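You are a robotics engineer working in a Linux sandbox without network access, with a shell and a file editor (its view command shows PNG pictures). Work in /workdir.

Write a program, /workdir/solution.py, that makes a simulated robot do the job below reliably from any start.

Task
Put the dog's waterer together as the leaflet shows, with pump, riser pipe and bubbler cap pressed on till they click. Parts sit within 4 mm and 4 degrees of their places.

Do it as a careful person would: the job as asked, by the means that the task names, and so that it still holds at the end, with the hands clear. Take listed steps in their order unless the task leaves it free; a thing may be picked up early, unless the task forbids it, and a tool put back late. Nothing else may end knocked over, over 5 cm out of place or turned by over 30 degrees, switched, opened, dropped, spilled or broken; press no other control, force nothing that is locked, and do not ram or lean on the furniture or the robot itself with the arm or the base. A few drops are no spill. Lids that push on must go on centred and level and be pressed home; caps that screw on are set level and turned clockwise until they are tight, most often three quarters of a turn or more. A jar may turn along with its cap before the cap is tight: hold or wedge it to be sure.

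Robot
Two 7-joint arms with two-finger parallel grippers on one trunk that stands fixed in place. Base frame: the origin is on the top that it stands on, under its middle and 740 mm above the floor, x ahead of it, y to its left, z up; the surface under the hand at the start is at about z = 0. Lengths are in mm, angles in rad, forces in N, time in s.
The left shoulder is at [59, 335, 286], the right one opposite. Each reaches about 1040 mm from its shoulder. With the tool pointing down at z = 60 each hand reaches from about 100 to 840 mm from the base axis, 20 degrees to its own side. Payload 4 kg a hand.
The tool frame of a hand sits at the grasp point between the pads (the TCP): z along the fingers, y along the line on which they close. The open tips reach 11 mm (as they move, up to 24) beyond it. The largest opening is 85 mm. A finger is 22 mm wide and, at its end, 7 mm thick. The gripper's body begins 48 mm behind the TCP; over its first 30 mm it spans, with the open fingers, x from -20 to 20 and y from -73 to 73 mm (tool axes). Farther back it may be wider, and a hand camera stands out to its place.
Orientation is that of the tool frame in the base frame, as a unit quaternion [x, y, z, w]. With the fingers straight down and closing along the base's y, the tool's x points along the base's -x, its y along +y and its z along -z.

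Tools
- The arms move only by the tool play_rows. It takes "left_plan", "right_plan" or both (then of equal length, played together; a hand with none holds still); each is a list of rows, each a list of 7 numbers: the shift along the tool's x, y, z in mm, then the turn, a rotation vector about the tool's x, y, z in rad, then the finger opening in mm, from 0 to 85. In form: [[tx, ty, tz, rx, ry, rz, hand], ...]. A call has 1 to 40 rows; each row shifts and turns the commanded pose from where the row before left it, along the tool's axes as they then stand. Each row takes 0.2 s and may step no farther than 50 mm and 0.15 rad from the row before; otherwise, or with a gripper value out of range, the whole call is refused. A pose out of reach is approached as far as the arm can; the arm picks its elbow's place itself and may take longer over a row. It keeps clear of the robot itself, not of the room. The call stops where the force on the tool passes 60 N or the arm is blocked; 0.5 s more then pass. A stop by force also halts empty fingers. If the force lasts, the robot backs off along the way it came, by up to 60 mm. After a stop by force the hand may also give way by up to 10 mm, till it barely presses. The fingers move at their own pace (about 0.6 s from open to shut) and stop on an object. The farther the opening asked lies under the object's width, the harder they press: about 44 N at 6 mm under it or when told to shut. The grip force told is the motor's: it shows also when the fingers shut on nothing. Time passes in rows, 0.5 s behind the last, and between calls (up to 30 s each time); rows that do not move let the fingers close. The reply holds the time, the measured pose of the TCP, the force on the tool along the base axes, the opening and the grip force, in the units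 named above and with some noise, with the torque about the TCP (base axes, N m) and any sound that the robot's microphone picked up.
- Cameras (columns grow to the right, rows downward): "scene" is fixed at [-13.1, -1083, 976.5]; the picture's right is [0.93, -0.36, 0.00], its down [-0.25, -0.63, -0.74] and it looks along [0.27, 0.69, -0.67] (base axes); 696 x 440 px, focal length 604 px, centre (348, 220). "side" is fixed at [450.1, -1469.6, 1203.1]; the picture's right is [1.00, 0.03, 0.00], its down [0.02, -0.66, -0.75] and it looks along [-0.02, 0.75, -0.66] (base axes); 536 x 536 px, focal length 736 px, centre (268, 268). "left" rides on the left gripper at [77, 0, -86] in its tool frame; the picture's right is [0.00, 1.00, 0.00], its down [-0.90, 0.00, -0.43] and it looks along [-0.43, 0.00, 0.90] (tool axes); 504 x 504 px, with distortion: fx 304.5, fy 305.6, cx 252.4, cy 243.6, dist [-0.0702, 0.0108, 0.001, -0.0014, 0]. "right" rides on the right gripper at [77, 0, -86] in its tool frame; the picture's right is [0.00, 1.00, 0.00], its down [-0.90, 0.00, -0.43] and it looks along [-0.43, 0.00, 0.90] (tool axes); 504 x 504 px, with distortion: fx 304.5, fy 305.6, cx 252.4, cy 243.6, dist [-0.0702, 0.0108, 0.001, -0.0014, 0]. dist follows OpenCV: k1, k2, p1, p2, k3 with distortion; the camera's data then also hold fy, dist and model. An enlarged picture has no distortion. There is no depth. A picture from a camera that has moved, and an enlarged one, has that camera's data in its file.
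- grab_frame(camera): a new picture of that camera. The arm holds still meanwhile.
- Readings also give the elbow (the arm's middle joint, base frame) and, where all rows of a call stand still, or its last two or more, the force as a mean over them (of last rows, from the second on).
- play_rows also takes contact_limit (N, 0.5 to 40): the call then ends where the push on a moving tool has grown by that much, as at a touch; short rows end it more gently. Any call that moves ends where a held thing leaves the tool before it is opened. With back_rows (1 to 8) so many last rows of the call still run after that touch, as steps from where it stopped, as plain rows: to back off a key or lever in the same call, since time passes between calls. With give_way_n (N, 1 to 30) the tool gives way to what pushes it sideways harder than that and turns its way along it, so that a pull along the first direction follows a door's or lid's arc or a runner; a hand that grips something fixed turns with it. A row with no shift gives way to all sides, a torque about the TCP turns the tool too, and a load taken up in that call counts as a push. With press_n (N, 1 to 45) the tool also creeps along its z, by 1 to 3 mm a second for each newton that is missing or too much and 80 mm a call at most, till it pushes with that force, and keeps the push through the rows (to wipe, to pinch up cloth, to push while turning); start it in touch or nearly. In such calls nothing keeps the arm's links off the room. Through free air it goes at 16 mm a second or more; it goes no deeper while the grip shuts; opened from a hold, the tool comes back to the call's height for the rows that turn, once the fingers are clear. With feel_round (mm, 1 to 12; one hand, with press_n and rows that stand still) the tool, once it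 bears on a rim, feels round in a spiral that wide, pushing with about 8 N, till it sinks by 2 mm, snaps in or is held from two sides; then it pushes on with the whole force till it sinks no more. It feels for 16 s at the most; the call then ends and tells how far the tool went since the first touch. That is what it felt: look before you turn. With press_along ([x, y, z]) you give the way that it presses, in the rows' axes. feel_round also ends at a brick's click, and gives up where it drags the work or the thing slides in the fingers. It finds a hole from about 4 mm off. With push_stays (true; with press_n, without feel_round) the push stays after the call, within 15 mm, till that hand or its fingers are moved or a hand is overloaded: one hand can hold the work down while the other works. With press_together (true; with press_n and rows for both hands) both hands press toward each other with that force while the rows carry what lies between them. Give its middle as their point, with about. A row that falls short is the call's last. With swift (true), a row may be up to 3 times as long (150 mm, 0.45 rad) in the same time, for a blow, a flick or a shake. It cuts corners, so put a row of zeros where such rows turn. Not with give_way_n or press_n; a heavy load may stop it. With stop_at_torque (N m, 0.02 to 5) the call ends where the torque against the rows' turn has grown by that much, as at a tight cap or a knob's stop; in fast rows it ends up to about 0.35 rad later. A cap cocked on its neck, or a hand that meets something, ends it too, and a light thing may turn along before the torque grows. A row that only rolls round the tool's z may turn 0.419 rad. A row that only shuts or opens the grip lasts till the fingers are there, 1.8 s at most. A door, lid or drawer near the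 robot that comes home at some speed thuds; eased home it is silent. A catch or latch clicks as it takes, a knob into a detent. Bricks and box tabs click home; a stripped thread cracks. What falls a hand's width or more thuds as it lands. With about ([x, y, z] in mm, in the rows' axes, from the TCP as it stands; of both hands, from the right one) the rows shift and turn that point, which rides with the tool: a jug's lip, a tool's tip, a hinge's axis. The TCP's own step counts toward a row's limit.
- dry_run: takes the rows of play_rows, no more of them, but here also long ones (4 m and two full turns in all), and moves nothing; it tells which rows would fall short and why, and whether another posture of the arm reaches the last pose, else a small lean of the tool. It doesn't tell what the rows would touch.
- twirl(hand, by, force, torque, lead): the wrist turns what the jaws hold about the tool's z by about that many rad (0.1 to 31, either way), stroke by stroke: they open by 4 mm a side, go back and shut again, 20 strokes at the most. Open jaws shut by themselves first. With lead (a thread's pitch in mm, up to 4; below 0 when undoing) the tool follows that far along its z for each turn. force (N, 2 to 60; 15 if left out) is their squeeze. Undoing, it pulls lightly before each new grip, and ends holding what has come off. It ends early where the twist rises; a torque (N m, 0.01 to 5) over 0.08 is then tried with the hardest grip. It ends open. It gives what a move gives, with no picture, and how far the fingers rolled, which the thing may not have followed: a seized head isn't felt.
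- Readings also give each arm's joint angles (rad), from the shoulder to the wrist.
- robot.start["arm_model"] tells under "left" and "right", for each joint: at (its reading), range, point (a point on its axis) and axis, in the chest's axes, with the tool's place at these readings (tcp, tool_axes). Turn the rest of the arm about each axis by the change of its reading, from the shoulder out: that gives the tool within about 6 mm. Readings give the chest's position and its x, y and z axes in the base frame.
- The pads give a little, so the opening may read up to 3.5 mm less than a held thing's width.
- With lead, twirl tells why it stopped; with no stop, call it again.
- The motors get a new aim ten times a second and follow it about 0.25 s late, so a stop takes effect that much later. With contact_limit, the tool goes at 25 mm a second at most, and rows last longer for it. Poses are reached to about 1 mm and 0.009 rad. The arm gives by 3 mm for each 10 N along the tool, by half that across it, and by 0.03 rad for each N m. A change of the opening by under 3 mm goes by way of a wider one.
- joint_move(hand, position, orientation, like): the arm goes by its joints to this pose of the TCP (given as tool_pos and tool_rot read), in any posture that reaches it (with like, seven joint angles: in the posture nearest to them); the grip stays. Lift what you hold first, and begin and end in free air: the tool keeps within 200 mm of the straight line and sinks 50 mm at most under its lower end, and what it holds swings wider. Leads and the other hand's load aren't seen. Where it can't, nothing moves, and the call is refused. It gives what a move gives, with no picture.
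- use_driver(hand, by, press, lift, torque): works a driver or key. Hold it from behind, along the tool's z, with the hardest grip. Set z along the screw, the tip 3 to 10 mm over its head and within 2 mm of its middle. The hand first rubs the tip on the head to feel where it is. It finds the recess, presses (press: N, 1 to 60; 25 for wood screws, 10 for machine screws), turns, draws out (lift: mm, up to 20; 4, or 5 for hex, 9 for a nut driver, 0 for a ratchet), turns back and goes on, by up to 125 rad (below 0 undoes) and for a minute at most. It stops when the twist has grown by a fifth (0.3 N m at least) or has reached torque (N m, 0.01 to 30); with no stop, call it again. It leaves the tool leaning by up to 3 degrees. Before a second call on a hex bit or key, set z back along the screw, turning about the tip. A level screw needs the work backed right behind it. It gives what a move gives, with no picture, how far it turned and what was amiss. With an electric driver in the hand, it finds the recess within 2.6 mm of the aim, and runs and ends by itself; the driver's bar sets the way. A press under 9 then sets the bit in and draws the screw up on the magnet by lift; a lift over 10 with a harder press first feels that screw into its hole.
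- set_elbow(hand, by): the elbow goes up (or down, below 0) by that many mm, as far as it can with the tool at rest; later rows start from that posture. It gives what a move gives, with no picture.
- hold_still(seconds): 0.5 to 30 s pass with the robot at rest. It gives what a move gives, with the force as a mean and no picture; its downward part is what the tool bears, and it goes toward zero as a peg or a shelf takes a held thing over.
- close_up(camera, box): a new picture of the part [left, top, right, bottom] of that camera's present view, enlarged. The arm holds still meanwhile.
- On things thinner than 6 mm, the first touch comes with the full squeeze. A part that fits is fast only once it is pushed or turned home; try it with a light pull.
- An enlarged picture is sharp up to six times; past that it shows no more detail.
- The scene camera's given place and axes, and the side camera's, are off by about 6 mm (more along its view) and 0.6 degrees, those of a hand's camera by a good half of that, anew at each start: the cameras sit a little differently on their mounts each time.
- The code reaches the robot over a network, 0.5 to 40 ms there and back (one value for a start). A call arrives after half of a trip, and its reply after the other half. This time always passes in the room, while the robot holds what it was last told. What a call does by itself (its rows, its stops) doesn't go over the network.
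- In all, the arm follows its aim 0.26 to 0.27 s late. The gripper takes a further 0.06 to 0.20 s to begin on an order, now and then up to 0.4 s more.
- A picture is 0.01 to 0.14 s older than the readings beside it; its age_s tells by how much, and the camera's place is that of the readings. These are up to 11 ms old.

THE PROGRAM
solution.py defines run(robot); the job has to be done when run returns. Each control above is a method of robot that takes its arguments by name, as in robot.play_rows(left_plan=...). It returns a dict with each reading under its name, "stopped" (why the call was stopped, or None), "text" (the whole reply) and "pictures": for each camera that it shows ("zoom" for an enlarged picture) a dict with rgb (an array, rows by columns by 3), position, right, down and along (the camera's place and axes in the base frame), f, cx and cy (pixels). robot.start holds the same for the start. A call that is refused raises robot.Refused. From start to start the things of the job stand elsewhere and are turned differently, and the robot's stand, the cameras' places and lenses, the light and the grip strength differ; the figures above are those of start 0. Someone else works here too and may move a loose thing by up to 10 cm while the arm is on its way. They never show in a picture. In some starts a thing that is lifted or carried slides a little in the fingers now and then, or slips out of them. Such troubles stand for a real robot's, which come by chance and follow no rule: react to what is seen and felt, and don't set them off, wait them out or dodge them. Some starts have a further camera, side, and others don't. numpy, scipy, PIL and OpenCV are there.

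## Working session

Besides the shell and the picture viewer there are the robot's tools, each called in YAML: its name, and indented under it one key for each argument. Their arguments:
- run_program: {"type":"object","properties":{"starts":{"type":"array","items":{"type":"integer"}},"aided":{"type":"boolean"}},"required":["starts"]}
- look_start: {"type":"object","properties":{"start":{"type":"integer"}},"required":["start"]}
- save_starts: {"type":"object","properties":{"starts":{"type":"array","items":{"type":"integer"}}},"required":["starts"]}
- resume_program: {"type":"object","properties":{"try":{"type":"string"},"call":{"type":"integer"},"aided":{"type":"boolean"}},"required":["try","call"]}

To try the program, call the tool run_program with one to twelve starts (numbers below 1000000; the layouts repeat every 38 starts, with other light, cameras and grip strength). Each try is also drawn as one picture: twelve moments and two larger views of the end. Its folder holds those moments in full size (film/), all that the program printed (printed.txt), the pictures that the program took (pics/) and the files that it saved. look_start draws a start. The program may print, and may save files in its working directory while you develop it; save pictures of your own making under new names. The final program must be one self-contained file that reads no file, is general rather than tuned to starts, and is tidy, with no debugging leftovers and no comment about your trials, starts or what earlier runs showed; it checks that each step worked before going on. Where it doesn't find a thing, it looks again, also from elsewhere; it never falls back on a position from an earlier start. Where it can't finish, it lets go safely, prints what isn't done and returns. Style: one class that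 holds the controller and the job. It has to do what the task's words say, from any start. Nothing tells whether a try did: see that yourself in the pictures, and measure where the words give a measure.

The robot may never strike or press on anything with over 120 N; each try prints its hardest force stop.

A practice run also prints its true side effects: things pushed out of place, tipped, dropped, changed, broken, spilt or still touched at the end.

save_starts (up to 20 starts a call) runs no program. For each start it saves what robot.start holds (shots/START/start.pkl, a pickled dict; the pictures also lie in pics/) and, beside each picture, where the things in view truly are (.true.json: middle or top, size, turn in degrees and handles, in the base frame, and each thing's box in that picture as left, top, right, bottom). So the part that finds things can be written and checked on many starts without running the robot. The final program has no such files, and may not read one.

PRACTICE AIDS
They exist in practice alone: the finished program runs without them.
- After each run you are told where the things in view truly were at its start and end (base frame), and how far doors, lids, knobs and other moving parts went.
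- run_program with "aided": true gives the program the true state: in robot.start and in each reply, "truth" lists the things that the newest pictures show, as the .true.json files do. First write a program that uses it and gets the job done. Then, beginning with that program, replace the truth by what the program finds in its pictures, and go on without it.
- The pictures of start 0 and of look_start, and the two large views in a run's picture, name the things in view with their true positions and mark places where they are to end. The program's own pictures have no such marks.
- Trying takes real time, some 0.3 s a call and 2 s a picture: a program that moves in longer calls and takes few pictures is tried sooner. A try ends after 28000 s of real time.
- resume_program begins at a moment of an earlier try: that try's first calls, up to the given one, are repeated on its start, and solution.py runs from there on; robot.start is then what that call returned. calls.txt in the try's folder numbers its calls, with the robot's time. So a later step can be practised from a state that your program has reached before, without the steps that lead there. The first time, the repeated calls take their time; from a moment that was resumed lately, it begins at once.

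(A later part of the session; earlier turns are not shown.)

```bash
cd /workdir && wc -l src/*.py && cat src/00_head.py src/10_arm.py src/20_move.py
```

```text
   91 src/00_head.py
  193 src/10_arm.py
  108 src/20_move.py
  259 src/30_see.py
  151 src/40_find.py
  140 src/45_fallen.py
  341 src/50_handle.py
  137 src/60_job.py
 1420 total
"""Puts the dog's waterer together: pump, foam ring, riser pipe, tray, filter, dish, bubbler cap.

Every part is a body of revolution. Parts are found by colour in the hand cameras' pictures and
measured by fitting their outlines to enlarged pictures. Lengths are in mm, angles in rad.
"""
import heapq
import itertools

import cv2
import numpy as np
from numpy.lib.stride_tricks import sliding_window_view
from scipy.optimize import least_squares
from scipy.spatial.transform import Rotation

UP = np.array([0.0, 0.0, 1.0])
SIDE = {"left": 1.0, "right": -1.0}
OTHER = {"left": "right", "right": "left"}
ORDER = ("pump", "ring", "pipe", "tray", "filter", "dish", "cap")

# profile: half section as (radius, height); rims: circles and walls: cylinders that show as edges;
# width, tips: diameter gripped and height of the fingertips; entry, seat: height of the part's
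# foot where it meets its mate and where it rests; clicks: whether it snaps on.
PARTS = {
    "basin": dict(
        profile=[(0, 0), (95.5, 0), (95.5, 78), (94, 80), (90.3, 80), (88, 58), (79.6, 58), (79.6, 53), (88, 53),
                 (88, 7.8), (29, 7.8), (29, 13), (23, 13), (21.7, 11), (21.7, 7.8), (0, 7.8)],
        rims=[(93.9, 80), (90.3, 80), (28.95, 13), (23.05, 13)], walls=[], colour="filled", seat=0.0),
    "pump": dict(
        profile=[(0, 0), (21, 0), (21, 27), (19, 30), (4.8, 30), (4.8, 40), (3.7, 42), (0, 42)],
        rims=[(20.95, 27), (19, 30), (4.8, 40), (3.7, 42), (20.8, 0.2)], walls=[(21, 2, 26), (4.8, 31, 39)],
        colour="dark", width=42.0, tips=12.0, entry=13.0, seat=7.8, mate="basin", clicks=True),
    "ring": dict(
        profile=[(21.7, 0), (29, 0), (29, 24), (21.7, 24)],
        rims=[(28.95, 24), (21.7, 24), (28.9, 0)], walls=[(29, 1, 23)],
        colour="yellow", width=58.0, tips=6.0, entry=50.0, seat=13.0, mate="pump", clicks=False),
    "pipe": dict(
        profile=[(4.6, 0), (12, 0), (12, 13), (7, 13), (7, 73.5), (5.8, 76), (4.6, 76)],
        rims=[(11.9, 0), (4.8, 0), (12, 13), (4.6, 76), (6.1, 76)], walls=[(12, 1, 12), (7, 15, 73)],
        colour="pale", width=14.0, tips=42.0, entry=50.0, seat=38.2, mate="pump", clicks=True),
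    "tray": dict(
        profile=[(8.7, 0), (87, 0), (87, 10), (84.5, 10), (84.5, 3), (14, 3), (14, 17.5), (12.5, 20), (8.7, 20)],
        rims=[(87.2, 10), (84.4, 10), (8.7, 20), (12.5, 20)], walls=[],
        colour="pale", width=28.0, tips=5.5, entry=114.2, seat=58.3, mate="pipe", clicks=False),
    "filter": dict(
        profile=[(14.7, 0), (78, 0), (78, 8), (20, 8), (20, 18), (14.7, 18)],
        rims=[(78, 8.3), (74, 8.5), (20, 18), (14.7, 18)], walls=[],
        colour="carbon", width=40.0, tips=9.5, entry=80.0, seat=60.9, mate="tray", clicks=False),
    "dish": dict(
        profile=[(8.7, 0), (96, 0), (96, 12), (94, 12), (93, 4), (16, 6), (16, 24), (8.7, 24)],
        rims=[(96, 12.4), (94, 12), (16, 24), (8.7, 24)], walls=[],
        colour="grey", width=32.0, tips=9.0, entry=114.2, seat=74.1, mate="pipe", clicks=False),
    "cap": dict(
        profile=[(0, 12), (7.2, 12), (7.2, 0), (14, 0), (14, 13), (23, 13), (23, 20.5), (4, 25.8), (0, 25.8)],
        rims=[(23, 20.5), (23, 13.4), (4, 25.8), (14, 0), (7.2, 0)], walls=[(14, 1, 12), (23, 14, 20)],
        colour="green", width=46.0, tips=6.0, entry=114.2, seat=102.2, mate="pipe", clicks=True),
}
for _part in PARTS.values():
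    _part["radius"], _part["height"] = np.max(_part["profile"], axis=0)
DISCS = ("tray", "filter", "dish")

LEAFLET = (420.0, 193.0, 265.0)     # width, depth and height of the leaning sheet
WRIST = 309.5                       # from the grasp point back to the wrist's centre
HEADINGS = np.radians(np.arange(0, 360, 10))
PARKS = {"left": np.array([330.0, 300.0, 300.0]), "right": np.array([350.0, -400.0, 290.0])}
LOOKOUTS = [("left", 370, 225, -90), ("right", 370, -220, -90), ("right", 380, -340, 90), ("right", 340, -500, 90),
            ("left", 400, 320, -90), ("right", 270, -560, 0), ("left", 350, 150, 90), ("right", 330, -130, 10),
            ("right", 420, -400, -140), ("left", 380, 310, 20)]     # hand, x, y and the camera's heading in degrees
CELL, MAP_CORNER, MAP_SIZE = 2.0, np.array([-240.0, -1000.0]), (920, 630)   # maps of the table
FOUND = 0.62                        # share of an outline that has to lie on edges


class Assembler:
    """Controller for both arms, and the job."""

    def __init__(self, robot):
        self.robot = robot
        self.state = robot.start
        self.arms = {hand: self.read_arm(hand) for hand in SIDE}
        self.opening = {hand: 85.0 for hand in SIDE}
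        self.mount = {hand: np.zeros(6) for hand in SIDE}
        self.offset = {hand: np.zeros(3) for hand in SIDE}
        self.lens = {hand: self.view_of(robot.start["pictures"][hand], hand) for hand in SIDE}
        self.place = {}
        self.leaflet = None
        self.walls = np.array([640.0, 430.0])
        self.done = []
        self.held = None
        self.sounds = []
        self.basin_lost = False
        self.sections = {}

    # ------------------------------------------------------------------ arm geometry

    def read_arm(self, hand):
        """The arm's joint axes and tool pose in the base frame."""
        model = self.robot.start["arm_model"][hand]
        chest = np.array(self.robot.start["chest position"])
        axes = np.array(model["axis"])
        return dict(at=np.array(model["at"]), range=np.array(model["range"]),
                    points=np.array(model["point"]) + chest, tcp=np.array(model["tcp"]) + chest,
                    axes=axes / np.linalg.norm(axes, axis=1, keepdims=True),
                    tool=Rotation.from_matrix(np.array(model["tool_axes"]).T).as_matrix())

    @staticmethod
    def turn(vector):
        return cv2.Rodrigues(np.asarray(vector, float))[0]

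    @staticmethod
    def turn_of(matrix):
        return Rotation.from_matrix(matrix).as_rotvec()

    @staticmethod
    def wrap(angle):
        return (angle + np.pi) % (2 * np.pi) - np.pi

    def attitude(self, heading, lean=0.0):
        """Tool pointing down, camera towards heading; a positive lean tips the wrist that way too."""
        return self.turn(UP * heading) @ self.turn([0, lean, 0]) @ np.diag([1.0, -1.0, -1.0])

    @staticmethod
    def heading_of(axes):
        return np.arctan2(axes[0, 1], -axes[1, 1])

    def shoulder(self, hand):
        points = self.arms[hand]["points"]
        return np.array([points[0, 0], points[0, 1], points[1, 2]])

    def bearing(self, hand, point):
        away = point[:2] - self.shoulder(hand)[:2]
        return np.arctan2(away[1], away[0])

    def forward(self, hand, joints):
        """Tool position and axes, and the joints' points and axes."""
        arm = self.arms[hand]
        axes, shift, points, lines = np.eye(3), np.zeros(3), [], []
        for point, axis, angle in zip(arm["points"], arm["axes"], joints - arm["at"]):
            points.append(axes @ point + shift)
            lines.append(axes @ axis)
            step = self.turn(axis * angle)
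            shift = shift + axes @ (point - step @ point)
            axes = axes @ step
        return axes @ arm["tcp"] + shift, axes @ arm["tool"], np.array(points), np.array(lines)

    def posture(self, hand, position, axes):
        """Joint angles that reach the pose with the elbow on top, or None."""
        arm = self.arms[hand]
        swing = arm["axes"][0, 2] * self.bearing(hand, position - WRIST * axes[:, 2])
        joints = np.array([swing, 0.3, 0.0, 1.8, 0.0, 1.0, 0.0])
        _, tool, _, lines = self.forward(hand, joints)
        joints[6] = np.arctan2(np.cross(tool[:, 1], axes[:, 1]) @ lines[6], tool[:, 1] @ axes[:, 1])
        for _ in range(25):
            tcp, tool, points, lines = self.forward(hand, joints)
            error = np.r_[position - tcp, 300 * self.turn_of(axes @ tool.T)]
            if np.linalg.norm(error) < 0.5:
                room = np.minimum(joints - arm["range"][:, 0], arm["range"][:, 1] - joints)
                return joints if (room > [0.1, 0.1, 0.1, 0.015, 0.1, 0.05, 0.3]).all() else None
            jacobian = np.c_[np.cross(lines, tcp - points), 300 * lines].T
            jacobian[:, 2] = 0
            step = jacobian.T @ np.linalg.solve(jacobian @ jacobian.T + 100 * np.eye(6), error)
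            joints += np.clip(step, -0.4, 0.4)
        return None

    def within_reach(self, hand, position, axes):
        span = np.linalg.norm(position - WRIST * axes[:, 2] - self.shoulder(hand))
        return 250 < span < 715 and abs(self.roll_of(hand, position, axes)) < 2.6

    @staticmethod
    def tip_reach(opening):
        """How far the fingertips stand out beyond the grasp point."""
        return float(np.interp(opening, [0, 14, 28, 42, 58, 72, 85], [24.2, 24.2, 23.7, 22.3, 19.2, 15.4, 11]))

    def hand_balls(self, opening):
        """The hand as balls (x, y, z, radius) in the tool frame."""
        tip, half = self.tip_reach(opening), opening / 2
        balls = [(0, 0, -72, 24), (0, 0, -105, 40), (0, 0, -150, 42), (0, 0, -200, 40), (0, 0, -255, 45),
                 (0, 0, -WRIST, 50), (82, 0, -96, 21), (55, 0, -105, 15), (-40, 0, -100, 22)]
        for side in (-1, 1):
            balls += [(x, side * (half + 4), tip - z, 6) for x in (-5.5, 5.5) for z in (6, 18, 30)]
            balls += [(0, side * (half + 13), tip - 50, 18), (0, side * 54, -62, 19), (0, side * 54, -85, 17),
                      (0, side * 26, -66, 21), (57, side * 25, -145, 24)]
        return np.array(balls, float)

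    def load_balls(self):
        """The hand and the outermost points of the part that it holds, as balls in the tool frame."""
        hull = self.hull(self.held["name"], self.held["pose"])
        return np.r_[self.hand_balls(self.held["width"]), np.c_[hull, np.zeros(len(hull))]]

    # ------------------------------------------------------------------ room

    def gaps_to(self, name, pose, points):
        """How far points are from the body of a part; below zero inside it."""
        if name not in self.sections:
            section = np.zeros((640, 560), np.uint8)
            profile = np.array([(r or -3, z + 40) for r, z in PARTS[name]["profile"]])
            cv2.fillPoly(section, [np.round((profile * 4 - 0.5) * 16).astype(np.int32)], 1, shift=4)
            outside, inside = (cv2.distanceTransform(mask, cv2.DIST_L2, 5) for mask in (1 - section, section))
            self.sections[name] = (outside - inside) / 4
        offsets = points - pose[0]
        height = offsets @ pose[1]
        radius = np.sqrt(np.maximum(np.einsum("...i,...i", offsets, offsets) - height ** 2, 0))
        cells = (4 * height + 160).astype(int).clip(0, 639), (4 * radius).astype(int).clip(0, 559)
        return self.sections[name][cells] + np.hypot((radius - 140).clip(0), (np.abs(height - 40) - 80).clip(0))

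    def clearance(self, centres, radii, ignore=()):
        """The least gap between some balls and all that stands around. Fingertips may come down to the table."""
        x, y, z = centres.T
        low, high = centres.min(axis=0), centres.max(axis=0)
        far, left = self.walls
        gaps = [np.where(radii > 6, z, np.inf)]
        for name, pose in self.place.items():
            middle = self.middle(name, pose)
            edge = middle + PARTS[name]["radius"] + 10
            far, left = max(far, edge[0]), max(left, edge[1])
            if name not in ignore and ((low < middle + 180) & (high > middle - 180)).all():
                gaps.append(self.gaps_to(name, pose, centres))
        for px, py, radius, top in [(*self.shoulder(hand)[:2], 50, 345) for hand in SIDE] + [(-10, 0, 85, 110)]:
            gaps.append(np.hypot((np.hypot(x - px, y - py) - radius).clip(0), (z - top).clip(0)))
        if self.leaflet is not None:
            width, depth, height = LEAFLET
            back, across, _ = ((centres - [*self.leaflet[:2], 0]) @ self.turn(UP * self.leaflet[2])).T
            front = (z * depth - back * height) / np.hypot(depth, height)
            gaps.append(np.max([front, -back, np.abs(across) - width / 2, z - height], axis=0) - 5)
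            far = max(far, self.leaflet[0] + depth + 25)
        shelf = np.maximum(np.maximum(far - 170 - x, 655 - z), y + 150)
        gaps += [far - x, left - y, shelf]
        return float((np.min(gaps, axis=0) - radii).min())

    def pose_clearance(self, poses, balls, ignore=()):
        centres = np.concatenate([position + balls[:, :3] @ axes.T for position, axes in poses])
        return self.clearance(centres, np.tile(balls[:, 3], len(poses)), ignore)

    def swing_clearance(self, hand, begin, end):
        """The hand's least gap while the joints go evenly from one posture to another."""
        poses = [self.forward(hand, begin + share * (end - begin))[:2] for share in np.linspace(0, 1, 25)]
        if self.held and self.held["hand"] == hand:
            return self.pose_clearance(poses, self.load_balls(), [self.held["name"]])
        return self.pose_clearance(poses, self.hand_balls(self.opening[hand]))

    def roll_of(self, hand, position, axes):
        """The camera's heading, counted from the arm's own direction."""
        return self.wrap(self.heading_of(axes) - self.bearing(hand, position - WRIST * axes[:, 2]))

    @staticmethod
    def lean_of(axes, axis=UP):
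        """The angle between the tool and the way down an axis."""
        return float(np.arccos(np.clip(-axes[:, 2] @ axis, -1, 1)))

    @staticmethod
    def way_out(axes):
        """The most upward direction that keeps a part midway between the fingers."""
        way = UP - axes[2, 1] * axes[:, 1]
        return way / np.linalg.norm(way)

    def choose_pose(self, hands, attitudes, position_for, balls, ignore, roll=None):
        """The reachable pose with the most room and the least cost: cost, hand, position and axes, or None.

        attitudes are pairs of cost and axes, and position_for(axes) gives the grasp point.
        Each pose has to be free up to a hand's width above.
        """
        wanted = {hand: 1.6 * SIDE[hand] if roll is None else roll for hand in hands}
        queue = []
        for (cost, axes), (rank, hand) in itertools.product(attitudes, enumerate(hands)):
            position = position_for(axes)
            if self.within_reach(hand, position, axes):
                cost += 2 * abs(self.roll_of(hand, position, axes) - wanted[hand]) + 40 * rank
                heapq.heappush(queue, (cost, len(queue), False, hand, position, axes))
        while queue:
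            cost, number, has_room, hand, position, axes = heapq.heappop(queue)
            if not has_room:
                way = [(position + rise * self.way_out(axes), axes) for rise in (0, 15, 30, 50, 75, 100)]
                gap = self.pose_clearance(way, balls, ignore)
                if gap > 0:
                    cost += 0.5 * max(0, 25 - gap) + 6 * max(0, 7 - gap)
                    heapq.heappush(queue, (cost, number, True, hand, position, axes))
            elif (low := self.posture(hand, position, axes)) is not None:
                high = self.posture(hand, position + 100 * UP, axes)
                if high is not None and np.abs(high - low).max() < 0.9:
                    return cost, hand, position, axes
        return None

    @staticmethod
    def hands_for(point):
        return ["left", "right"] if point[1] > 0 else ["right", "left"]

    # ------------------------------------------------------------------ motion

    def pose(self, hand):
        return (np.array(self.state[hand + "_tool_pos"]) - self.offset[hand],
                Rotation.from_quat(self.state[hand + "_tool_rot"]).as_matrix())

    def joints(self, hand):
        return np.array(self.state[hand + "_joint angles"], float)

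    def command(self, control, **arguments):
        """Calls one of the robot's moving controls; returns why it stopped, or None."""
        try:
            self.state = getattr(self.robot, control)(**arguments)
        except self.robot.Refused as refusal:
            raise RuntimeError(f"{control} was refused: {refusal}") from None
        self.sounds += [sound.strip() for sound in (self.state.get("heard") or "").split(",") if sound.strip()]
        return self.state["stopped"]

    def play(self, hand, rows, **options):
        """Plays rows of six numbers at the present opening; returns why it stopped, or None."""
        rows = [[*map(float, row), float(self.opening[hand])] for row in rows]
        for first in range(0, len(rows), 40):
            if self.command("play_rows", **{hand + "_plan": rows[first:first + 40]}, **options):
                return self.state["stopped"]
        return None

    def rows_through(self, hand, poses):
        rows, (position, axes) = [], self.pose(hand)
        for next_position, next_axes in poses:
            rows.append(np.r_[(next_position - position) @ axes, self.turn_of(axes.T @ next_axes)])
            position, axes = next_position, next_axes
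        return rows

    def line(self, begin, end, step):
        """Poses from begin (left out) to end, at most step apart."""
        shift, turn = end[0] - begin[0], self.turn_of(begin[1].T @ end[1])
        count = int(max(np.linalg.norm(shift) / step, np.linalg.norm(turn) / 0.12)) + 1
        return [(begin[0] + share * shift, begin[1] @ self.turn(share * turn))
                for share in np.arange(1, count + 1) / count]

    def glide(self, hand, position, axes=None, step=30.0, rest=0, **options):
        """Moves the tool in a straight line; returns why it stopped, or None."""
        begin = self.pose(hand)
        poses = self.line(begin, (position, begin[1] if axes is None else axes), step)
        return self.play(hand, self.rows_through(hand, poses) + [np.zeros(6)] * rest, **options)

    def go(self, hand, position, axes=None, step=30.0, **options):
        """A straight move on which nothing should be met."""
        stopped = self.glide(hand, position, axes, step, **options)
        if stopped:
            raise RuntimeError(f"the {hand} hand was stopped: {stopped}")

    def settle(self, hand, position, axes):
        """Corrects what the joints' friction leaves of the way to a pose."""
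        for _ in range(4):
            now, now_axes = self.pose(hand)
            error, twist = position - now, self.turn_of(now_axes.T @ axes)
            if np.hypot(*error[:2]) < 0.6 and abs(error[2]) < 1.0 and np.linalg.norm(twist) < 0.01:
                break
            self.go(hand, now + 0.6 * error, now_axes @ self.turn(0.6 * twist))

    def nudge(self, hand, shift):
        """Shifts the commanded pose a little; gives the force on the tool afterwards."""
        self.play(hand, [np.r_[shift @ self.pose(hand)[1], 0, 0, 0]] + [np.zeros(6)] * 4)
        return np.array(self.state.get(hand + "_mean force", self.state[hand + "_wrist_force"]))

    def set_fingers(self, hand, opening):
        self.opening[hand] = opening
        self.play(hand, [np.zeros(6)] * 2)

    def swing(self, hand, position, axes):
        """Takes the hand through free air to a pose, with the elbow on top."""
        goal = self.posture(hand, position, axes)
        if goal is None:
            raise RuntimeError(f"the {hand} hand cannot reach {np.round(position)}")
        stops, begin = [(position, axes)], self.joints(hand)
        best = self.swing_clearance(hand, begin, goal)
        if best < min(20, *(self.swing_clearance(hand, joints, joints) - 3 for joints in (begin, goal))):
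            for share, (upper, bend) in itertools.product((0.5, 0.15, 0.85), ((0.05, 1.85), (-0.15, 2.05), (0.3, 1.6))):
                via = begin + share * (goal - begin)
                via[1:6] = upper, 0.0, bend, 0.0, np.pi - upper - bend
                gap = min(self.swing_clearance(hand, begin, via), self.swing_clearance(hand, via, goal), 25)
                if gap > best + 1:
                    best, stops = gap, [self.forward(hand, via)[:2], stops[-1]]
        for position, axes in stops:
            like = self.posture(hand, position, axes)
            stopped = self.command("joint_move", hand=hand, position=(position + self.offset[hand]).tolist(),
                                   orientation=Rotation.from_matrix(axes).as_quat().tolist(),
                                   like=(goal if like is None else like).tolist())
            if stopped:
                raise RuntimeError(f"the {hand} arm was stopped: {stopped}")

    def rise(self, hand, height):
        """Takes the hand straight up to a height, slowly at first."""
        begin = position, axes = self.pose(hand)
        if position[2] < height - 2:
            slow = (position + UP * min(14, height - position[2]), axes)
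            poses = self.line(begin, slow, 5) + self.line(slow, (np.r_[position[:2], height], axes), 22)
            stopped = self.play(hand, self.rows_through(hand, poses))
            if stopped:
                raise RuntimeError(f"the {hand} hand was stopped: {stopped}")

    def park(self, hand):
        """Takes the empty hand out of the other one's way."""
        if np.linalg.norm(self.pose(hand)[0] - PARKS[hand]) > 30:
            self.rise(hand, 160)
            self.swing(hand, PARKS[hand], self.attitude(SIDE[hand] * np.pi / 2))
```

```bash
cd /workdir && cat src/30_see.py src/40_find.py
```

```text
    # ------------------------------------------------------------------ pictures

    def view_of(self, picture, hand=None):
        """A picture with its camera's data and, for a hand's camera, the state of that hand."""
        view = dict(rgb=np.asarray(picture["rgb"]), hand=hand, eye=np.array(picture["position"], float),
                    axes=np.array([picture[key] for key in ("right", "down", "along")], float).T,
                    focal=np.array([picture["f"], picture.get("fy", picture["f"])], float),
                    centre=np.array([picture["cx"], picture["cy"]]) - 0.5, dist=picture.get("dist"))
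        if hand:
            view.update(eye=view["eye"] - self.offset[hand], tool=self.pose(hand), opening=self.state[hand + "_opening"])
        return view

    def view_from(self, hand, position, axes):
        """The data that a hand's camera would have with the tool at this pose."""
        view = self.lens[hand]
        change = axes @ view["tool"][1].T
        return dict(view, eye=position + change @ (view["eye"] - view["tool"][0]), axes=change @ view["axes"],
                    tool=(position, axes), opening=self.opening[hand])

    def look(self, hand, point=None, radius=None):
        """A picture from a hand's camera; with a point, enlarged to what lies round it."""
        self.play(hand, [np.zeros(6)])
        if point is None:
            return self.view_of(self.robot.grab_frame(camera=hand)["pictures"][hand], hand)
        view = self.view_from(hand, *self.pose(hand))
        size = np.array(view["rgb"].shape[1::-1])
        half = int(np.clip(1.15 * radius * self.scale(view, point), size.min() / 12, size.min() / 2))
        corner = np.clip(self.project(view, point).astype(int) - half, 0, size - 2 * half)
        box = [*corner.tolist(), *(corner + 2 * half).tolist()]
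        return self.view_of(self.robot.close_up(camera=hand, box=box)["pictures"]["zoom"], hand)

    def camera(self, view, mount=None):
        """The camera's place and axes, corrected for how it sits on its mount."""
        if not view["hand"]:
            return view["eye"], view["axes"]
        mount = self.mount[view["hand"]] if mount is None else mount
        return view["eye"] + view["axes"] @ mount[:3], view["axes"] @ self.turn(mount[3:])

    def project(self, view, points, mount=None):
        eye, axes = self.camera(view, mount)
        local = (points - eye) @ axes
        depth = np.maximum(local[..., 2], 1e-3)
        x, y = np.clip(local[..., 0] / depth, -3, 3), np.clip(local[..., 1] / depth, -3, 3)
        x = np.where(local[..., 2] > 1, x, 3)
        if view["dist"] is not None:
            k1, k2, p1, p2, k3 = view["dist"]
            r2 = x * x + y * y
            gain = 1 + r2 * (k1 + r2 * (k2 + r2 * k3))
            x, y = (x * gain + 2 * p1 * x * y + p2 * (r2 + 2 * x * x),
                    y * gain + 2 * p2 * x * y + p1 * (r2 + 2 * y * y))
        return np.stack([x, y], axis=-1) * view["focal"] + view["centre"]

    def scale(self, view, point):
        """Pixels to the millimetre at a point."""
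        eye, axes = self.camera(view)
        return view["focal"][0] / max((point - eye) @ axes[:, 2], 20.0)

    def in_sight(self, view, points, margin=1.0):
        """Which points lie within the picture and not behind the hand's own fingers."""
        pixels = self.project(view, points)
        seen = ((pixels > 4) & (pixels < np.array(view["rgb"].shape[1::-1]) - 5)).all(axis=-1)
        if not view["hand"]:
            return seen
        position, axes = view["tool"]
        tip, half = self.tip_reach(view["opening"]), view["opening"] / 2
        eye = (self.camera(view)[0] - position) @ axes
        rays = (points - position) @ axes - eye
        rays[np.abs(rays) < 1e-9] = 1e-9
        boxes = [((-20, -75, -120), (20, 75, -46))]
        for side in (-1, 1):
            boxes += [((-11, side * half, tip - 40), (11, side * (half + 8), tip)),
                      ((-14, side * (half + 6), tip - 40), (14, side * (half + 15), tip - 12)),
                      ((-20, side * min(half, 22), -48), (20, side * 73, tip - 36))]
        for box in boxes:
            first = (np.min(box, axis=0) - margin - eye) / rays
            second = (np.max(box, axis=0) + margin - eye) / rays
            enter, leave = np.minimum(first, second).max(axis=-1), np.maximum(first, second).min(axis=-1)
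            seen &= ~((enter < leave) & (enter < 1) & (leave > 0))
        return seen

    # ------------------------------------------------------------------ fitting outlines

    @staticmethod
    def circle(radius, height, angles):
        return np.c_[radius * np.cos(angles), radius * np.sin(angles), np.full(len(angles), float(height))]

    @staticmethod
    def frame_of(axis):
        """Axes of a frame whose z is the given one."""
        first = np.cross([0.0, 1.0, 0.0] if abs(axis[1]) < 0.9 else [1.0, 0.0, 0.0], axis)
        first /= np.linalg.norm(first)
        return np.c_[first, np.cross(axis, first), axis]

    def hidden_by(self, name, pose, points, eye):
        """Which points the body of a part hides from the eye."""
        rays = (eye - points) / np.linalg.norm(eye - points, axis=1, keepdims=True)
        offsets = self.middle(name, pose) - points
        size = np.hypot(PARTS[name]["radius"], PARTS[name]["height"] / 2)
        hidden = np.linalg.norm(np.cross(offsets, rays), axis=1) < size
        steps = np.r_[np.arange(0.8, 12, 0.8), np.arange(12, np.linalg.norm(offsets, axis=1).max(initial=0) + size, 2.0)]
        path = points[hidden, None] + rays[hidden, None] * steps[:100, None]
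        hidden[hidden] = (self.gaps_to(name, pose, path) < -0.3).any(axis=1)
        return hidden

    def outline(self, name, pose, view, among=(), stride=1):
        """Points on a part's visible edges, and the edges' normals in the picture."""
        frame, eye = self.frame_of(pose[1]), self.camera(view)[0]
        points, along = [], []
        for radius, height in PARTS[name]["rims"]:
            angles = np.linspace(0, 2 * np.pi, int(np.clip(5 * radius, 30, 140)), endpoint=False)
            points.append(self.circle(radius, height, angles))
            along.append(self.circle(1, 0, angles + np.pi / 2))
        x, y, _ = (eye - pose[0]) @ frame
        for radius, low, high in PARTS[name]["walls"]:
            if np.hypot(x, y) > 1.2 * radius:
                angles = np.arctan2(y, x) + np.array([-1, 1]) * np.arccos(radius / np.hypot(x, y))
                for height in np.arange(low, high, 2.0):
                    points.append(self.circle(radius, height, angles))
                    along.append([UP, UP])
        points, along = (np.concatenate(values)[::stride] @ frame.T for values in (points, along))
        points += pose[0]
        keep = self.in_sight(view, points)
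        for body, body_pose in ((name, pose), *among):
            keep &= ~self.hidden_by(body, body_pose, points, eye)
        points, along = points[keep], along[keep]
        tangents = self.project(view, points + 0.1 * along) - self.project(view, points)
        return points, tangents[:, ::-1] * [1, -1] / (np.linalg.norm(tangents, axis=1, keepdims=True) + 1e-9)

    @staticmethod
    def tones(view, blur):
        """The picture, smoothed, with its dark tones spread out."""
        if blur not in view:
            view[blur] = cv2.GaussianBlur(16 * np.sqrt(view["rgb"].astype(np.float32) + 4), (0, 0), blur)
        return view[blur]

    def find_edges(self, view, pixels, normals, reach):
        """The strongest edge within reach pixels along each normal, and a weight for it."""
        steps = np.arange(-reach - 1.5, reach + 1.6, 0.5)
        grid = (pixels[:, None] + normals[:, None] * steps[:, None]).astype(np.float32)
        tones = cv2.remap(self.tones(view, 1.0), grid[..., 0], grid[..., 1], cv2.INTER_LINEAR,
                          borderMode=cv2.BORDER_REPLICATE)
        slope = np.linalg.norm(tones[:, 4:] - tones[:, :-4], axis=2)
        before, middle, after = slope[:, :-2], slope[:, 1:-1], slope[:, 2:]
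        peaks = np.where((middle >= before) & (middle > after), middle, 0)
        best = (np.arange(len(pixels)), (np.sqrt(peaks) * (1 - 0.5 * (steps[3:-3] / reach) ** 2)).argmax(axis=1))
        bend = np.minimum(before[best] - 2 * middle[best] + after[best], -1e-6)
        offset = steps[3:-3][best[1]] + np.clip(0.25 * (before[best] - after[best]) / bend, -0.25, 0.25)
        return pixels + normals * offset[:, None], np.clip((peaks[best] - 2.5) / 6, 0, 1)

    def edge_layers(self, view, blur):
        """For each of 16 directions of an edge's normal, a picture of how plain such an edge is, from 0 to 1."""
        gx, gy = (blur * cv2.Scharr(self.tones(view, blur), -1, *order, scale=1 / 16) for order in ((1, 0), (0, 1)))
        xx, xy, yy = (np.einsum("ijk,ijk->ij", *pair) for pair in ((gx, gx), (gx, gy), (gy, gy)))
        across = np.sqrt(np.abs([(xx + yy) / 2 + (xx - yy) / 2 * cos + xy * sin
                                 for cos, sin, _ in self.circle(1, 0, np.arange(16) * np.pi / 8).astype(np.float32)]))
        strength = np.maximum(across - 1.5 * np.roll(across, 8, axis=0), 0)
        return strength / (strength + 20)

    @staticmethod
    def layer_of(normals):
        return np.round(np.arctan2(normals[:, 1], normals[:, 0]) * 16 / np.pi).astype(int) % 16

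    def best_change(self, outlines, move, spread):
        """Tries a grid of changes of pose and gives the one that lays the outlines best on edges."""
        free, sights = np.flatnonzero(spread), []
        for view, points, normals in outlines:
            points, normals = points[::1 + len(points) // 260], normals[::1 + len(points) // 260]
            pixels = self.project(view, points)
            slopes = 100 * (np.array([self.project(view, move(points, 0.01 * spread * np.eye(6)[k])) for k in free]) - pixels)
            sights.append((view, pixels, normals, slopes, self.scale(view, points.mean(axis=0))))
        travel = np.max([np.abs((slopes * normals).sum(axis=2)).mean(axis=1) / scale
                         for _, _, normals, slopes, scale in sights], axis=0)
        step = max(1 / sights[0][-1], travel.max() / 35)
        while np.prod(2 * (travel // step) + 1) > 9000:
            step *= 1.1
        grid = np.array(list(itertools.product(*(np.arange(-n, n + 1) / max(n, 1) for n in travel // step))))
        score = 0
        for view, pixels, normals, slopes, scale in sights:
            layers = self.edge_layers(view, round(1.1 * max(step * scale, 1), 1))
            columns, rows = ((pixels[:, k] + 0.5 + grid @ slopes[..., k]).astype(int).clip(0, layers.shape[2 - k] - 1)
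                             for k in (0, 1))
            score = score + layers[self.layer_of(normals), rows, columns].mean(axis=1)
        change = np.zeros(6)
        change[free] = grid[(score * (1 - 0.03 * (grid ** 2).sum(axis=1))).argmax()] * spread[free]
        return change

    def fit(self, name, views, pose, spread, axes=None, pivot=None, among=()):
        """Lays a part's outline on pictures of it; gives its pose and the share of the outline found.

        spread tells how far the part may be from pose: along the three axes, and about them at pivot.
        """
        spread, axes = np.array(spread, float), np.eye(3) if axes is None else axes
        pivot = pose[0] if pivot is None else pivot
        free = np.flatnonzero(spread)

        def move(points, change):
            return pivot + (points - pivot) @ self.turn(axes @ change[3:]).T + axes @ change[:3]

        def moved(change):
            return move(pose[0], change), self.turn(axes @ change[3:]) @ pose[1]

        outlines = [(view, *self.outline(name, pose, view, among)) for view in views]
        if min(len(points) for _, points, _ in outlines) < 20:
            return pose, 0.0
        change = self.best_change(outlines, move, spread)
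        for reach in (1.5, 1.0, 0.6, 0.5, 0.4):
            slopes, misses, weights, limits = [], [], [], []
            for view in views:
                points, normals = self.outline(name, moved(change), view, among)
                if not len(points):
                    continue
                pixels, scale = self.project(view, points), self.scale(view, points.mean(axis=0))
                found, weight = self.find_edges(view, pixels, normals, max(2.5, round(reach * scale)))
                rest = pivot + (points - pivot - axes @ change[:3]) @ self.turn(axes @ change[3:])
                nudged = [self.project(view, move(rest, change + 0.01 * spread * np.eye(6)[k])) for k in free]
                slopes.append(100 * ((np.array(nudged) - pixels) * normals).sum(axis=2).T / scale)
                misses.append(((found - pixels) * normals).sum(axis=1) / scale)
                weights.append(weight)
                limits.append(np.full(len(points), max(0.3, 0.9 / scale)))
            if not slopes:
                return pose, 0.0
            slope, miss, weight, limit = map(np.concatenate, (slopes, misses, weights, limits))
            step = np.zeros(len(free))
            for _ in range(6):
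                trust = weight / (limit ** 2 * (1 + ((miss - slope @ step) / (1.5 * reach * limit)) ** 2))
                step = np.linalg.solve(slope.T @ (slope * trust[:, None]) + 10 * np.eye(len(free)),
                                       slope.T @ (trust * miss) - 10 * change[free] / spread[free])
            change[free] += step * spread[free]
        return moved(change), float(np.mean((np.abs(miss - slope @ step) < limit) & (weight > 0.15)))

    def solve_mount(self, hand, views):
        """Finds how a hand's camera sits from pictures of the basin; gives the share of its outline found."""
        foot, sightings = self.place["basin"][0], []
        self.mount[hand] = np.zeros(6)
        for view in views:
            pose, _ = self.fit("basin", [view], (foot, UP), (14, 14, 8, 0, 0, 0))
            sightings.append(self.fit("basin", [view], pose, (2, 2, 3, 0.02, 0.02, 0))[0])
        units = np.array([4, 4, 4, 0.007, 0.007, 0.007, 10, 10])
        guess = np.zeros(8)
        for reach in (0.8, 0.8, 0.6):
            edges = []
            for view, pose in zip(views, sightings):
                points, normals = self.outline("basin", pose, view)
                scale = self.scale(view, pose[0] + 40 * UP)
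                found, weight = self.find_edges(view, self.project(view, points), normals, max(2.5, reach * scale))
                edges.append((view, (points - pose[0]) @ self.frame_of(pose[1]), found, normals, weight, scale))

            def misses(values):
                mount, middle = (values * units)[:6], foot + np.r_[(values * units)[6:], 0]
                return np.concatenate([((self.project(view, middle + local, mount) - found) * normals).sum(axis=1)
                                       * weight / scale for view, local, found, normals, weight, scale in edges]
                                      + [0.3 * values])

            guess = least_squares(misses, least_squares(misses, guess).x, loss="cauchy", f_scale=0.15).x
            self.mount[hand] = (guess * units)[:6]
            sightings = [(foot + np.r_[(guess * units)[6:], 0], UP)] * len(views)
        self.place["basin"] = sightings[0]
        return min(self.fit("basin", [view], sightings[0], (0.01, 0.01, 0, 0, 0, 0))[1] for view in views)


    # ------------------------------------------------------------------ finding things

    def colour_map(self, view):
        """A picture laid out on the table's plane: how well each cell shows each colour, and which cells count."""
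        rows, columns = np.mgrid[:MAP_SIZE[0], :MAP_SIZE[1]]
        cells = np.dstack([MAP_CORNER[0] + CELL * columns, MAP_CORNER[1] + CELL * rows, 0 * rows])
        pixels = self.project(view, cells).astype(np.float32)
        seen = np.kron(self.in_sight(view, cells[1::2, 1::2], 4.0), np.ones((2, 2), bool))
        rgb = cv2.remap(view["rgb"].astype(np.float32), pixels[..., 0], pixels[..., 1], cv2.INTER_LINEAR)
        red, green, blue = np.moveaxis(np.log(6 + rgb), 2, 0)
        warm, yellow = red - green, green - blue
        wood = seen & (np.abs(warm - 0.17) < 0.16) & (np.abs(yellow - 0.33) < 0.16)
        wood &= (np.abs(cells[..., 0] - 350) < 300) & (np.abs(cells[..., 1] + 90) < 520)
        warm, yellow, light = (tone - (np.median(tone[wood]) if wood.sum() > 300 else usual)
                               for tone, usual in ((warm, 0.16), (yellow, 0.31), (green, 4.95)))

        def ramp(value, none, full):
            return ((value - none) / (full - none)).clip(0, 1)

        cold = -0.47 * warm - 0.88 * yellow
        grey = ramp(cold, 0.1, 0.18) * ramp(warm, -0.38, -0.28)
        teal = ramp(warm, -0.33, -0.45) * ramp(np.abs(yellow + 0.27), 0.14, 0.08)
        dark = grey * ramp(light, -0.25, -0.5)
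        eye = self.camera(view)[0]
        for hand in SIDE:
            column = self.circle(52, 0, HEADINGS) + self.shoulder(hand) * [1, 1, 0]
            seen &= ~self.shade(eye, [np.r_[column, column + 330 * UP]])
        sheet = dict(view=view, rgb=rgb, hand=None, eye=eye, axes=np.diag([1.0, 1.0, -1.0]), dist=None,
                     focal=np.full(2, eye[2] / CELL), centre=(eye[:2] - MAP_CORNER) / CELL, seen=seen,
                     wood=ramp(np.hypot(warm, yellow), 0.2, 0.11), grey=grey, dark=dark,
                     pale=grey * ramp(light, -0.6, -0.25), carbon=np.maximum(dark, teal),
                     blue=ramp(warm, -0.25, -0.35) * ramp(yellow, -0.29, -0.37),
                     yellow=ramp(yellow, 0.2, 0.4) * ramp(warm, -0.35, -0.2),
                     green=ramp(warm, -0.3, -0.45) * ramp(yellow, -0.17, -0.05))
        sheet["filled"] = np.max([sheet[PARTS[name]["colour"]] for name in self.done] + [sheet["blue"]], axis=0)
        return sheet

    @staticmethod
    def cell_of(eye, points):
        """Where on the map (column, row) points appear from the eye."""
        stretch = eye[2] / np.maximum(eye[2] - points[..., 2:], 0.08 * eye[2])
        return (eye[:2] + (points[..., :2] - eye[:2]) * stretch - MAP_CORNER) / CELL

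    def shade(self, eye, bodies):
        """The cells that convex bodies, each given by its corners, hide from the eye."""
        mask = np.zeros(MAP_SIZE, np.uint8)
        for corners in bodies:
            cv2.fillConvexPoly(mask, cv2.convexHull(np.round(8 * self.cell_of(eye, corners)).astype(np.int32)), 1, shift=3)
        return mask > 0

    def silhouette(self, eye, name, pose):
        angles, frame = np.linspace(0, 2 * np.pi, 21), self.frame_of(pose[1])
        rings = [pose[0] + self.circle(max(radius - CELL / 2, 0), height, angles) @ frame.T
                 for radius, height in PARTS[name]["profile"]]
        pairs = list(zip(rings, rings[1:] + rings[:1]))
        if name == "ring":
            return self.shade(eye, [np.r_[a[k:k + 2], b[k:k + 2]] for a, b in pairs for k in range(20)])
        return self.shade(eye, [np.r_[a, b] for a, b in pairs])

    def find_leaflet(self, maps):
        """Finds the leaflet by its front edge and takes it off the maps; tells whether it was there."""
        width, depth, height = LEAFLET
        across = np.r_[np.linspace(-1, 1, 13) * (width / 2 - 8), [-width / 2 + 8, width / 2 - 8] * 2]
        paper = np.c_[np.full(17, 7.0), across, np.full(17, 7 * height / depth)]
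        table = np.r_[np.c_[np.full(13, -9.0), across[:13], np.zeros(13)],
                      [(-2, side * (width / 2 + out), 0) for side in (-1, 1) for out in (8, 12, 22)]]
        signs = np.r_[-np.ones(len(paper)), np.ones(len(table))]
        best = np.array([510.0, 0.0, 0.0])
        for spans, counts in (((180, 380, 0.45), (31, 65, 19)), ((16, 24, 0.06), (13, 17, 9))):
            grid = best + np.array(list(itertools.product(*map(np.linspace, np.negative(spans), spans, counts))))
            back, side, up = np.r_[paper, table].T
            cos, sin = np.cos(grid[:, 2:]), np.sin(grid[:, 2:])
            points = np.dstack([grid[:, :1] + cos * back - sin * side, grid[:, 1:2] + sin * back + cos * side, up + 0 * cos])
            total = count = 0
            for sheet in maps:
                spots = self.cell_of(sheet["eye"], points).round().astype(int).clip(0, np.array(MAP_SIZE[::-1]) - 1)
                cells = spots[..., 1], spots[..., 0]
                total = total + (2 * cv2.blur(sheet["wood"], (5, 5))[cells] - 1) * signs * sheet["seen"][cells]
                count = count + sheet["seen"][cells]
            votes = total / np.maximum(count, 1)
            score = np.minimum(votes[:, signs < 0].mean(axis=1), votes[:, signs > 0].mean(axis=1)) + votes.mean(axis=1)
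            best = grid[score.argmax()]
        if score.max() > 0.9:
            self.leaflet = best
        return score.max() > 0.9

    def without_leaflet(self, sheet):
        width, depth, height = LEAFLET
        corners = np.array([(back, side * (width / 2 + 4), up) for side in (-1, 1)
                            for back, up in ((-4, 0), (depth, 0), (depth, height))])
        corners = corners @ self.turn(UP * self.leaflet[2]).T + [*self.leaflet[:2], 0]
        return dict(sheet, seen=sheet["seen"] & ~self.shade(sheet["eye"], [corners]))

    def match(self, sheet, name, pose, reach):
        """Shifts a part's silhouette to where it best covers its colour; gives score, share in sight and pose."""
        inside = self.silhouette(sheet["eye"], name, pose)
        x, y, width, height = cv2.boundingRect(inside.astype(np.uint8))
        border, reach = 5, int(reach / CELL)
        margin = border + reach
        if not width or min(x, y) < margin or x + width + margin > MAP_SIZE[1] or y + height + margin > MAP_SIZE[0]:
            return 0.0, 0.0, pose
        inside = inside[y - border:y + height + border, x - border:x + width + border].astype(np.float32)
        round_it = cv2.dilate(inside, cv2.getStructuringElement(cv2.MORPH_ELLIPSE, (2 * border + 1,) * 2)) - inside
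        window = np.s_[y - margin:y + height + margin, x - margin:x + width + margin]
        seen = sheet["seen"][window].astype(np.float32)
        colour = seen * sheet[PARTS[name]["colour"]][window].astype(np.float32)
        (hits, area), (spill, rim) = ([cv2.matchTemplate(layer, mask, cv2.TM_CCORR) / mask.sum() for layer in (colour, seen)]
                                      for mask in (inside, round_it))
        score = (hits / np.maximum(area, 0.55) - spill / np.maximum(rim, 0.3)) * (0.8 + 0.2 * area)
        row, column = np.unravel_index(score.argmax(), score.shape)
        shrink = 1 - self.middle(name, pose)[2] / sheet["eye"][2]
        shift = CELL * shrink * np.array([column - reach, row - reach, 0])
        return float(score[row, column]), float(area[reach, reach]), (pose[0] + shift, pose[1])

    def spots_of(self, sheet, name, height):
        """Places at some height where a patch of a part's colour and size shows."""
        colour = (sheet[PARTS[name]["colour"]] * sheet["seen"]).astype(np.float32)
        size = PARTS[name]["radius"] / CELL
        near, far = (cv2.blur(cv2.blur(colour, (int(k * size),) * 2), (int(k * size),) * 2) for k in (1.1, 2.8))
        patch, spots = near - far, []
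        for _ in range(5):
            _, strength, _, (column, row) = cv2.minMaxLoc(patch)
            if strength < 0.08:
                break
            cv2.circle(patch, (column, row), int(1.5 * size + 8), 0, -1)
            cell = MAP_CORNER + CELL * np.array([column, row])
            spots.append(cell + (sheet["eye"][:2] - cell) * height / sheet["eye"][2])
        return [np.r_[spot, height] for spot in spots if -90 < spot[0] < 800 and -790 < spot[1] < 620]

    def find(self, name, maps, known, doubt=3.0):
        """Looks for a part on the maps, clear of the known ones; gives its pose or None."""
        radius, guesses = PARTS[name]["radius"], []
        for sheet in maps:
            for spot in self.spots_of(sheet, name, PARTS[name]["height"] / 2):
                pose = self.match(sheet, name, (spot * [1, 1, 0], UP), 16 + 0.4 * radius)[2]
                score, _, pose = self.match(sheet, name, pose, 8)
                free = all(np.hypot(*(pose[0] - self.place[other][0])[:2]) > radius + PARTS[other]["radius"] - 8
                           for other in known)
                if score > 0.35 and free:
                    guesses.append((score, pose, sheet))
        results = []
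        for score, pose, sheet in sorted(guesses, key=lambda guess: -guess[0])[:6]:
            scores, shares = np.array([self.match(other, name, pose, 5 * doubt)[:2] for other in maps]).T
            pose, share = self.fit(name, [sheet["view"]], pose, (4, 4, doubt, 0, 0, 0))
            slide = (sheet["eye"] - pose[0]) * pose[0][2] / (sheet["eye"][2] - pose[0][2])
            agreed = scores @ shares ** 2 / (shares @ shares + 1e-6)
            if share > 0.45:
                results.append((score + agreed + share, (pose[0] - slide, pose[1])))
        rating, pose = max(results, key=lambda result: result[0], default=(0, None))
        return pose if rating > 1.55 else None
```

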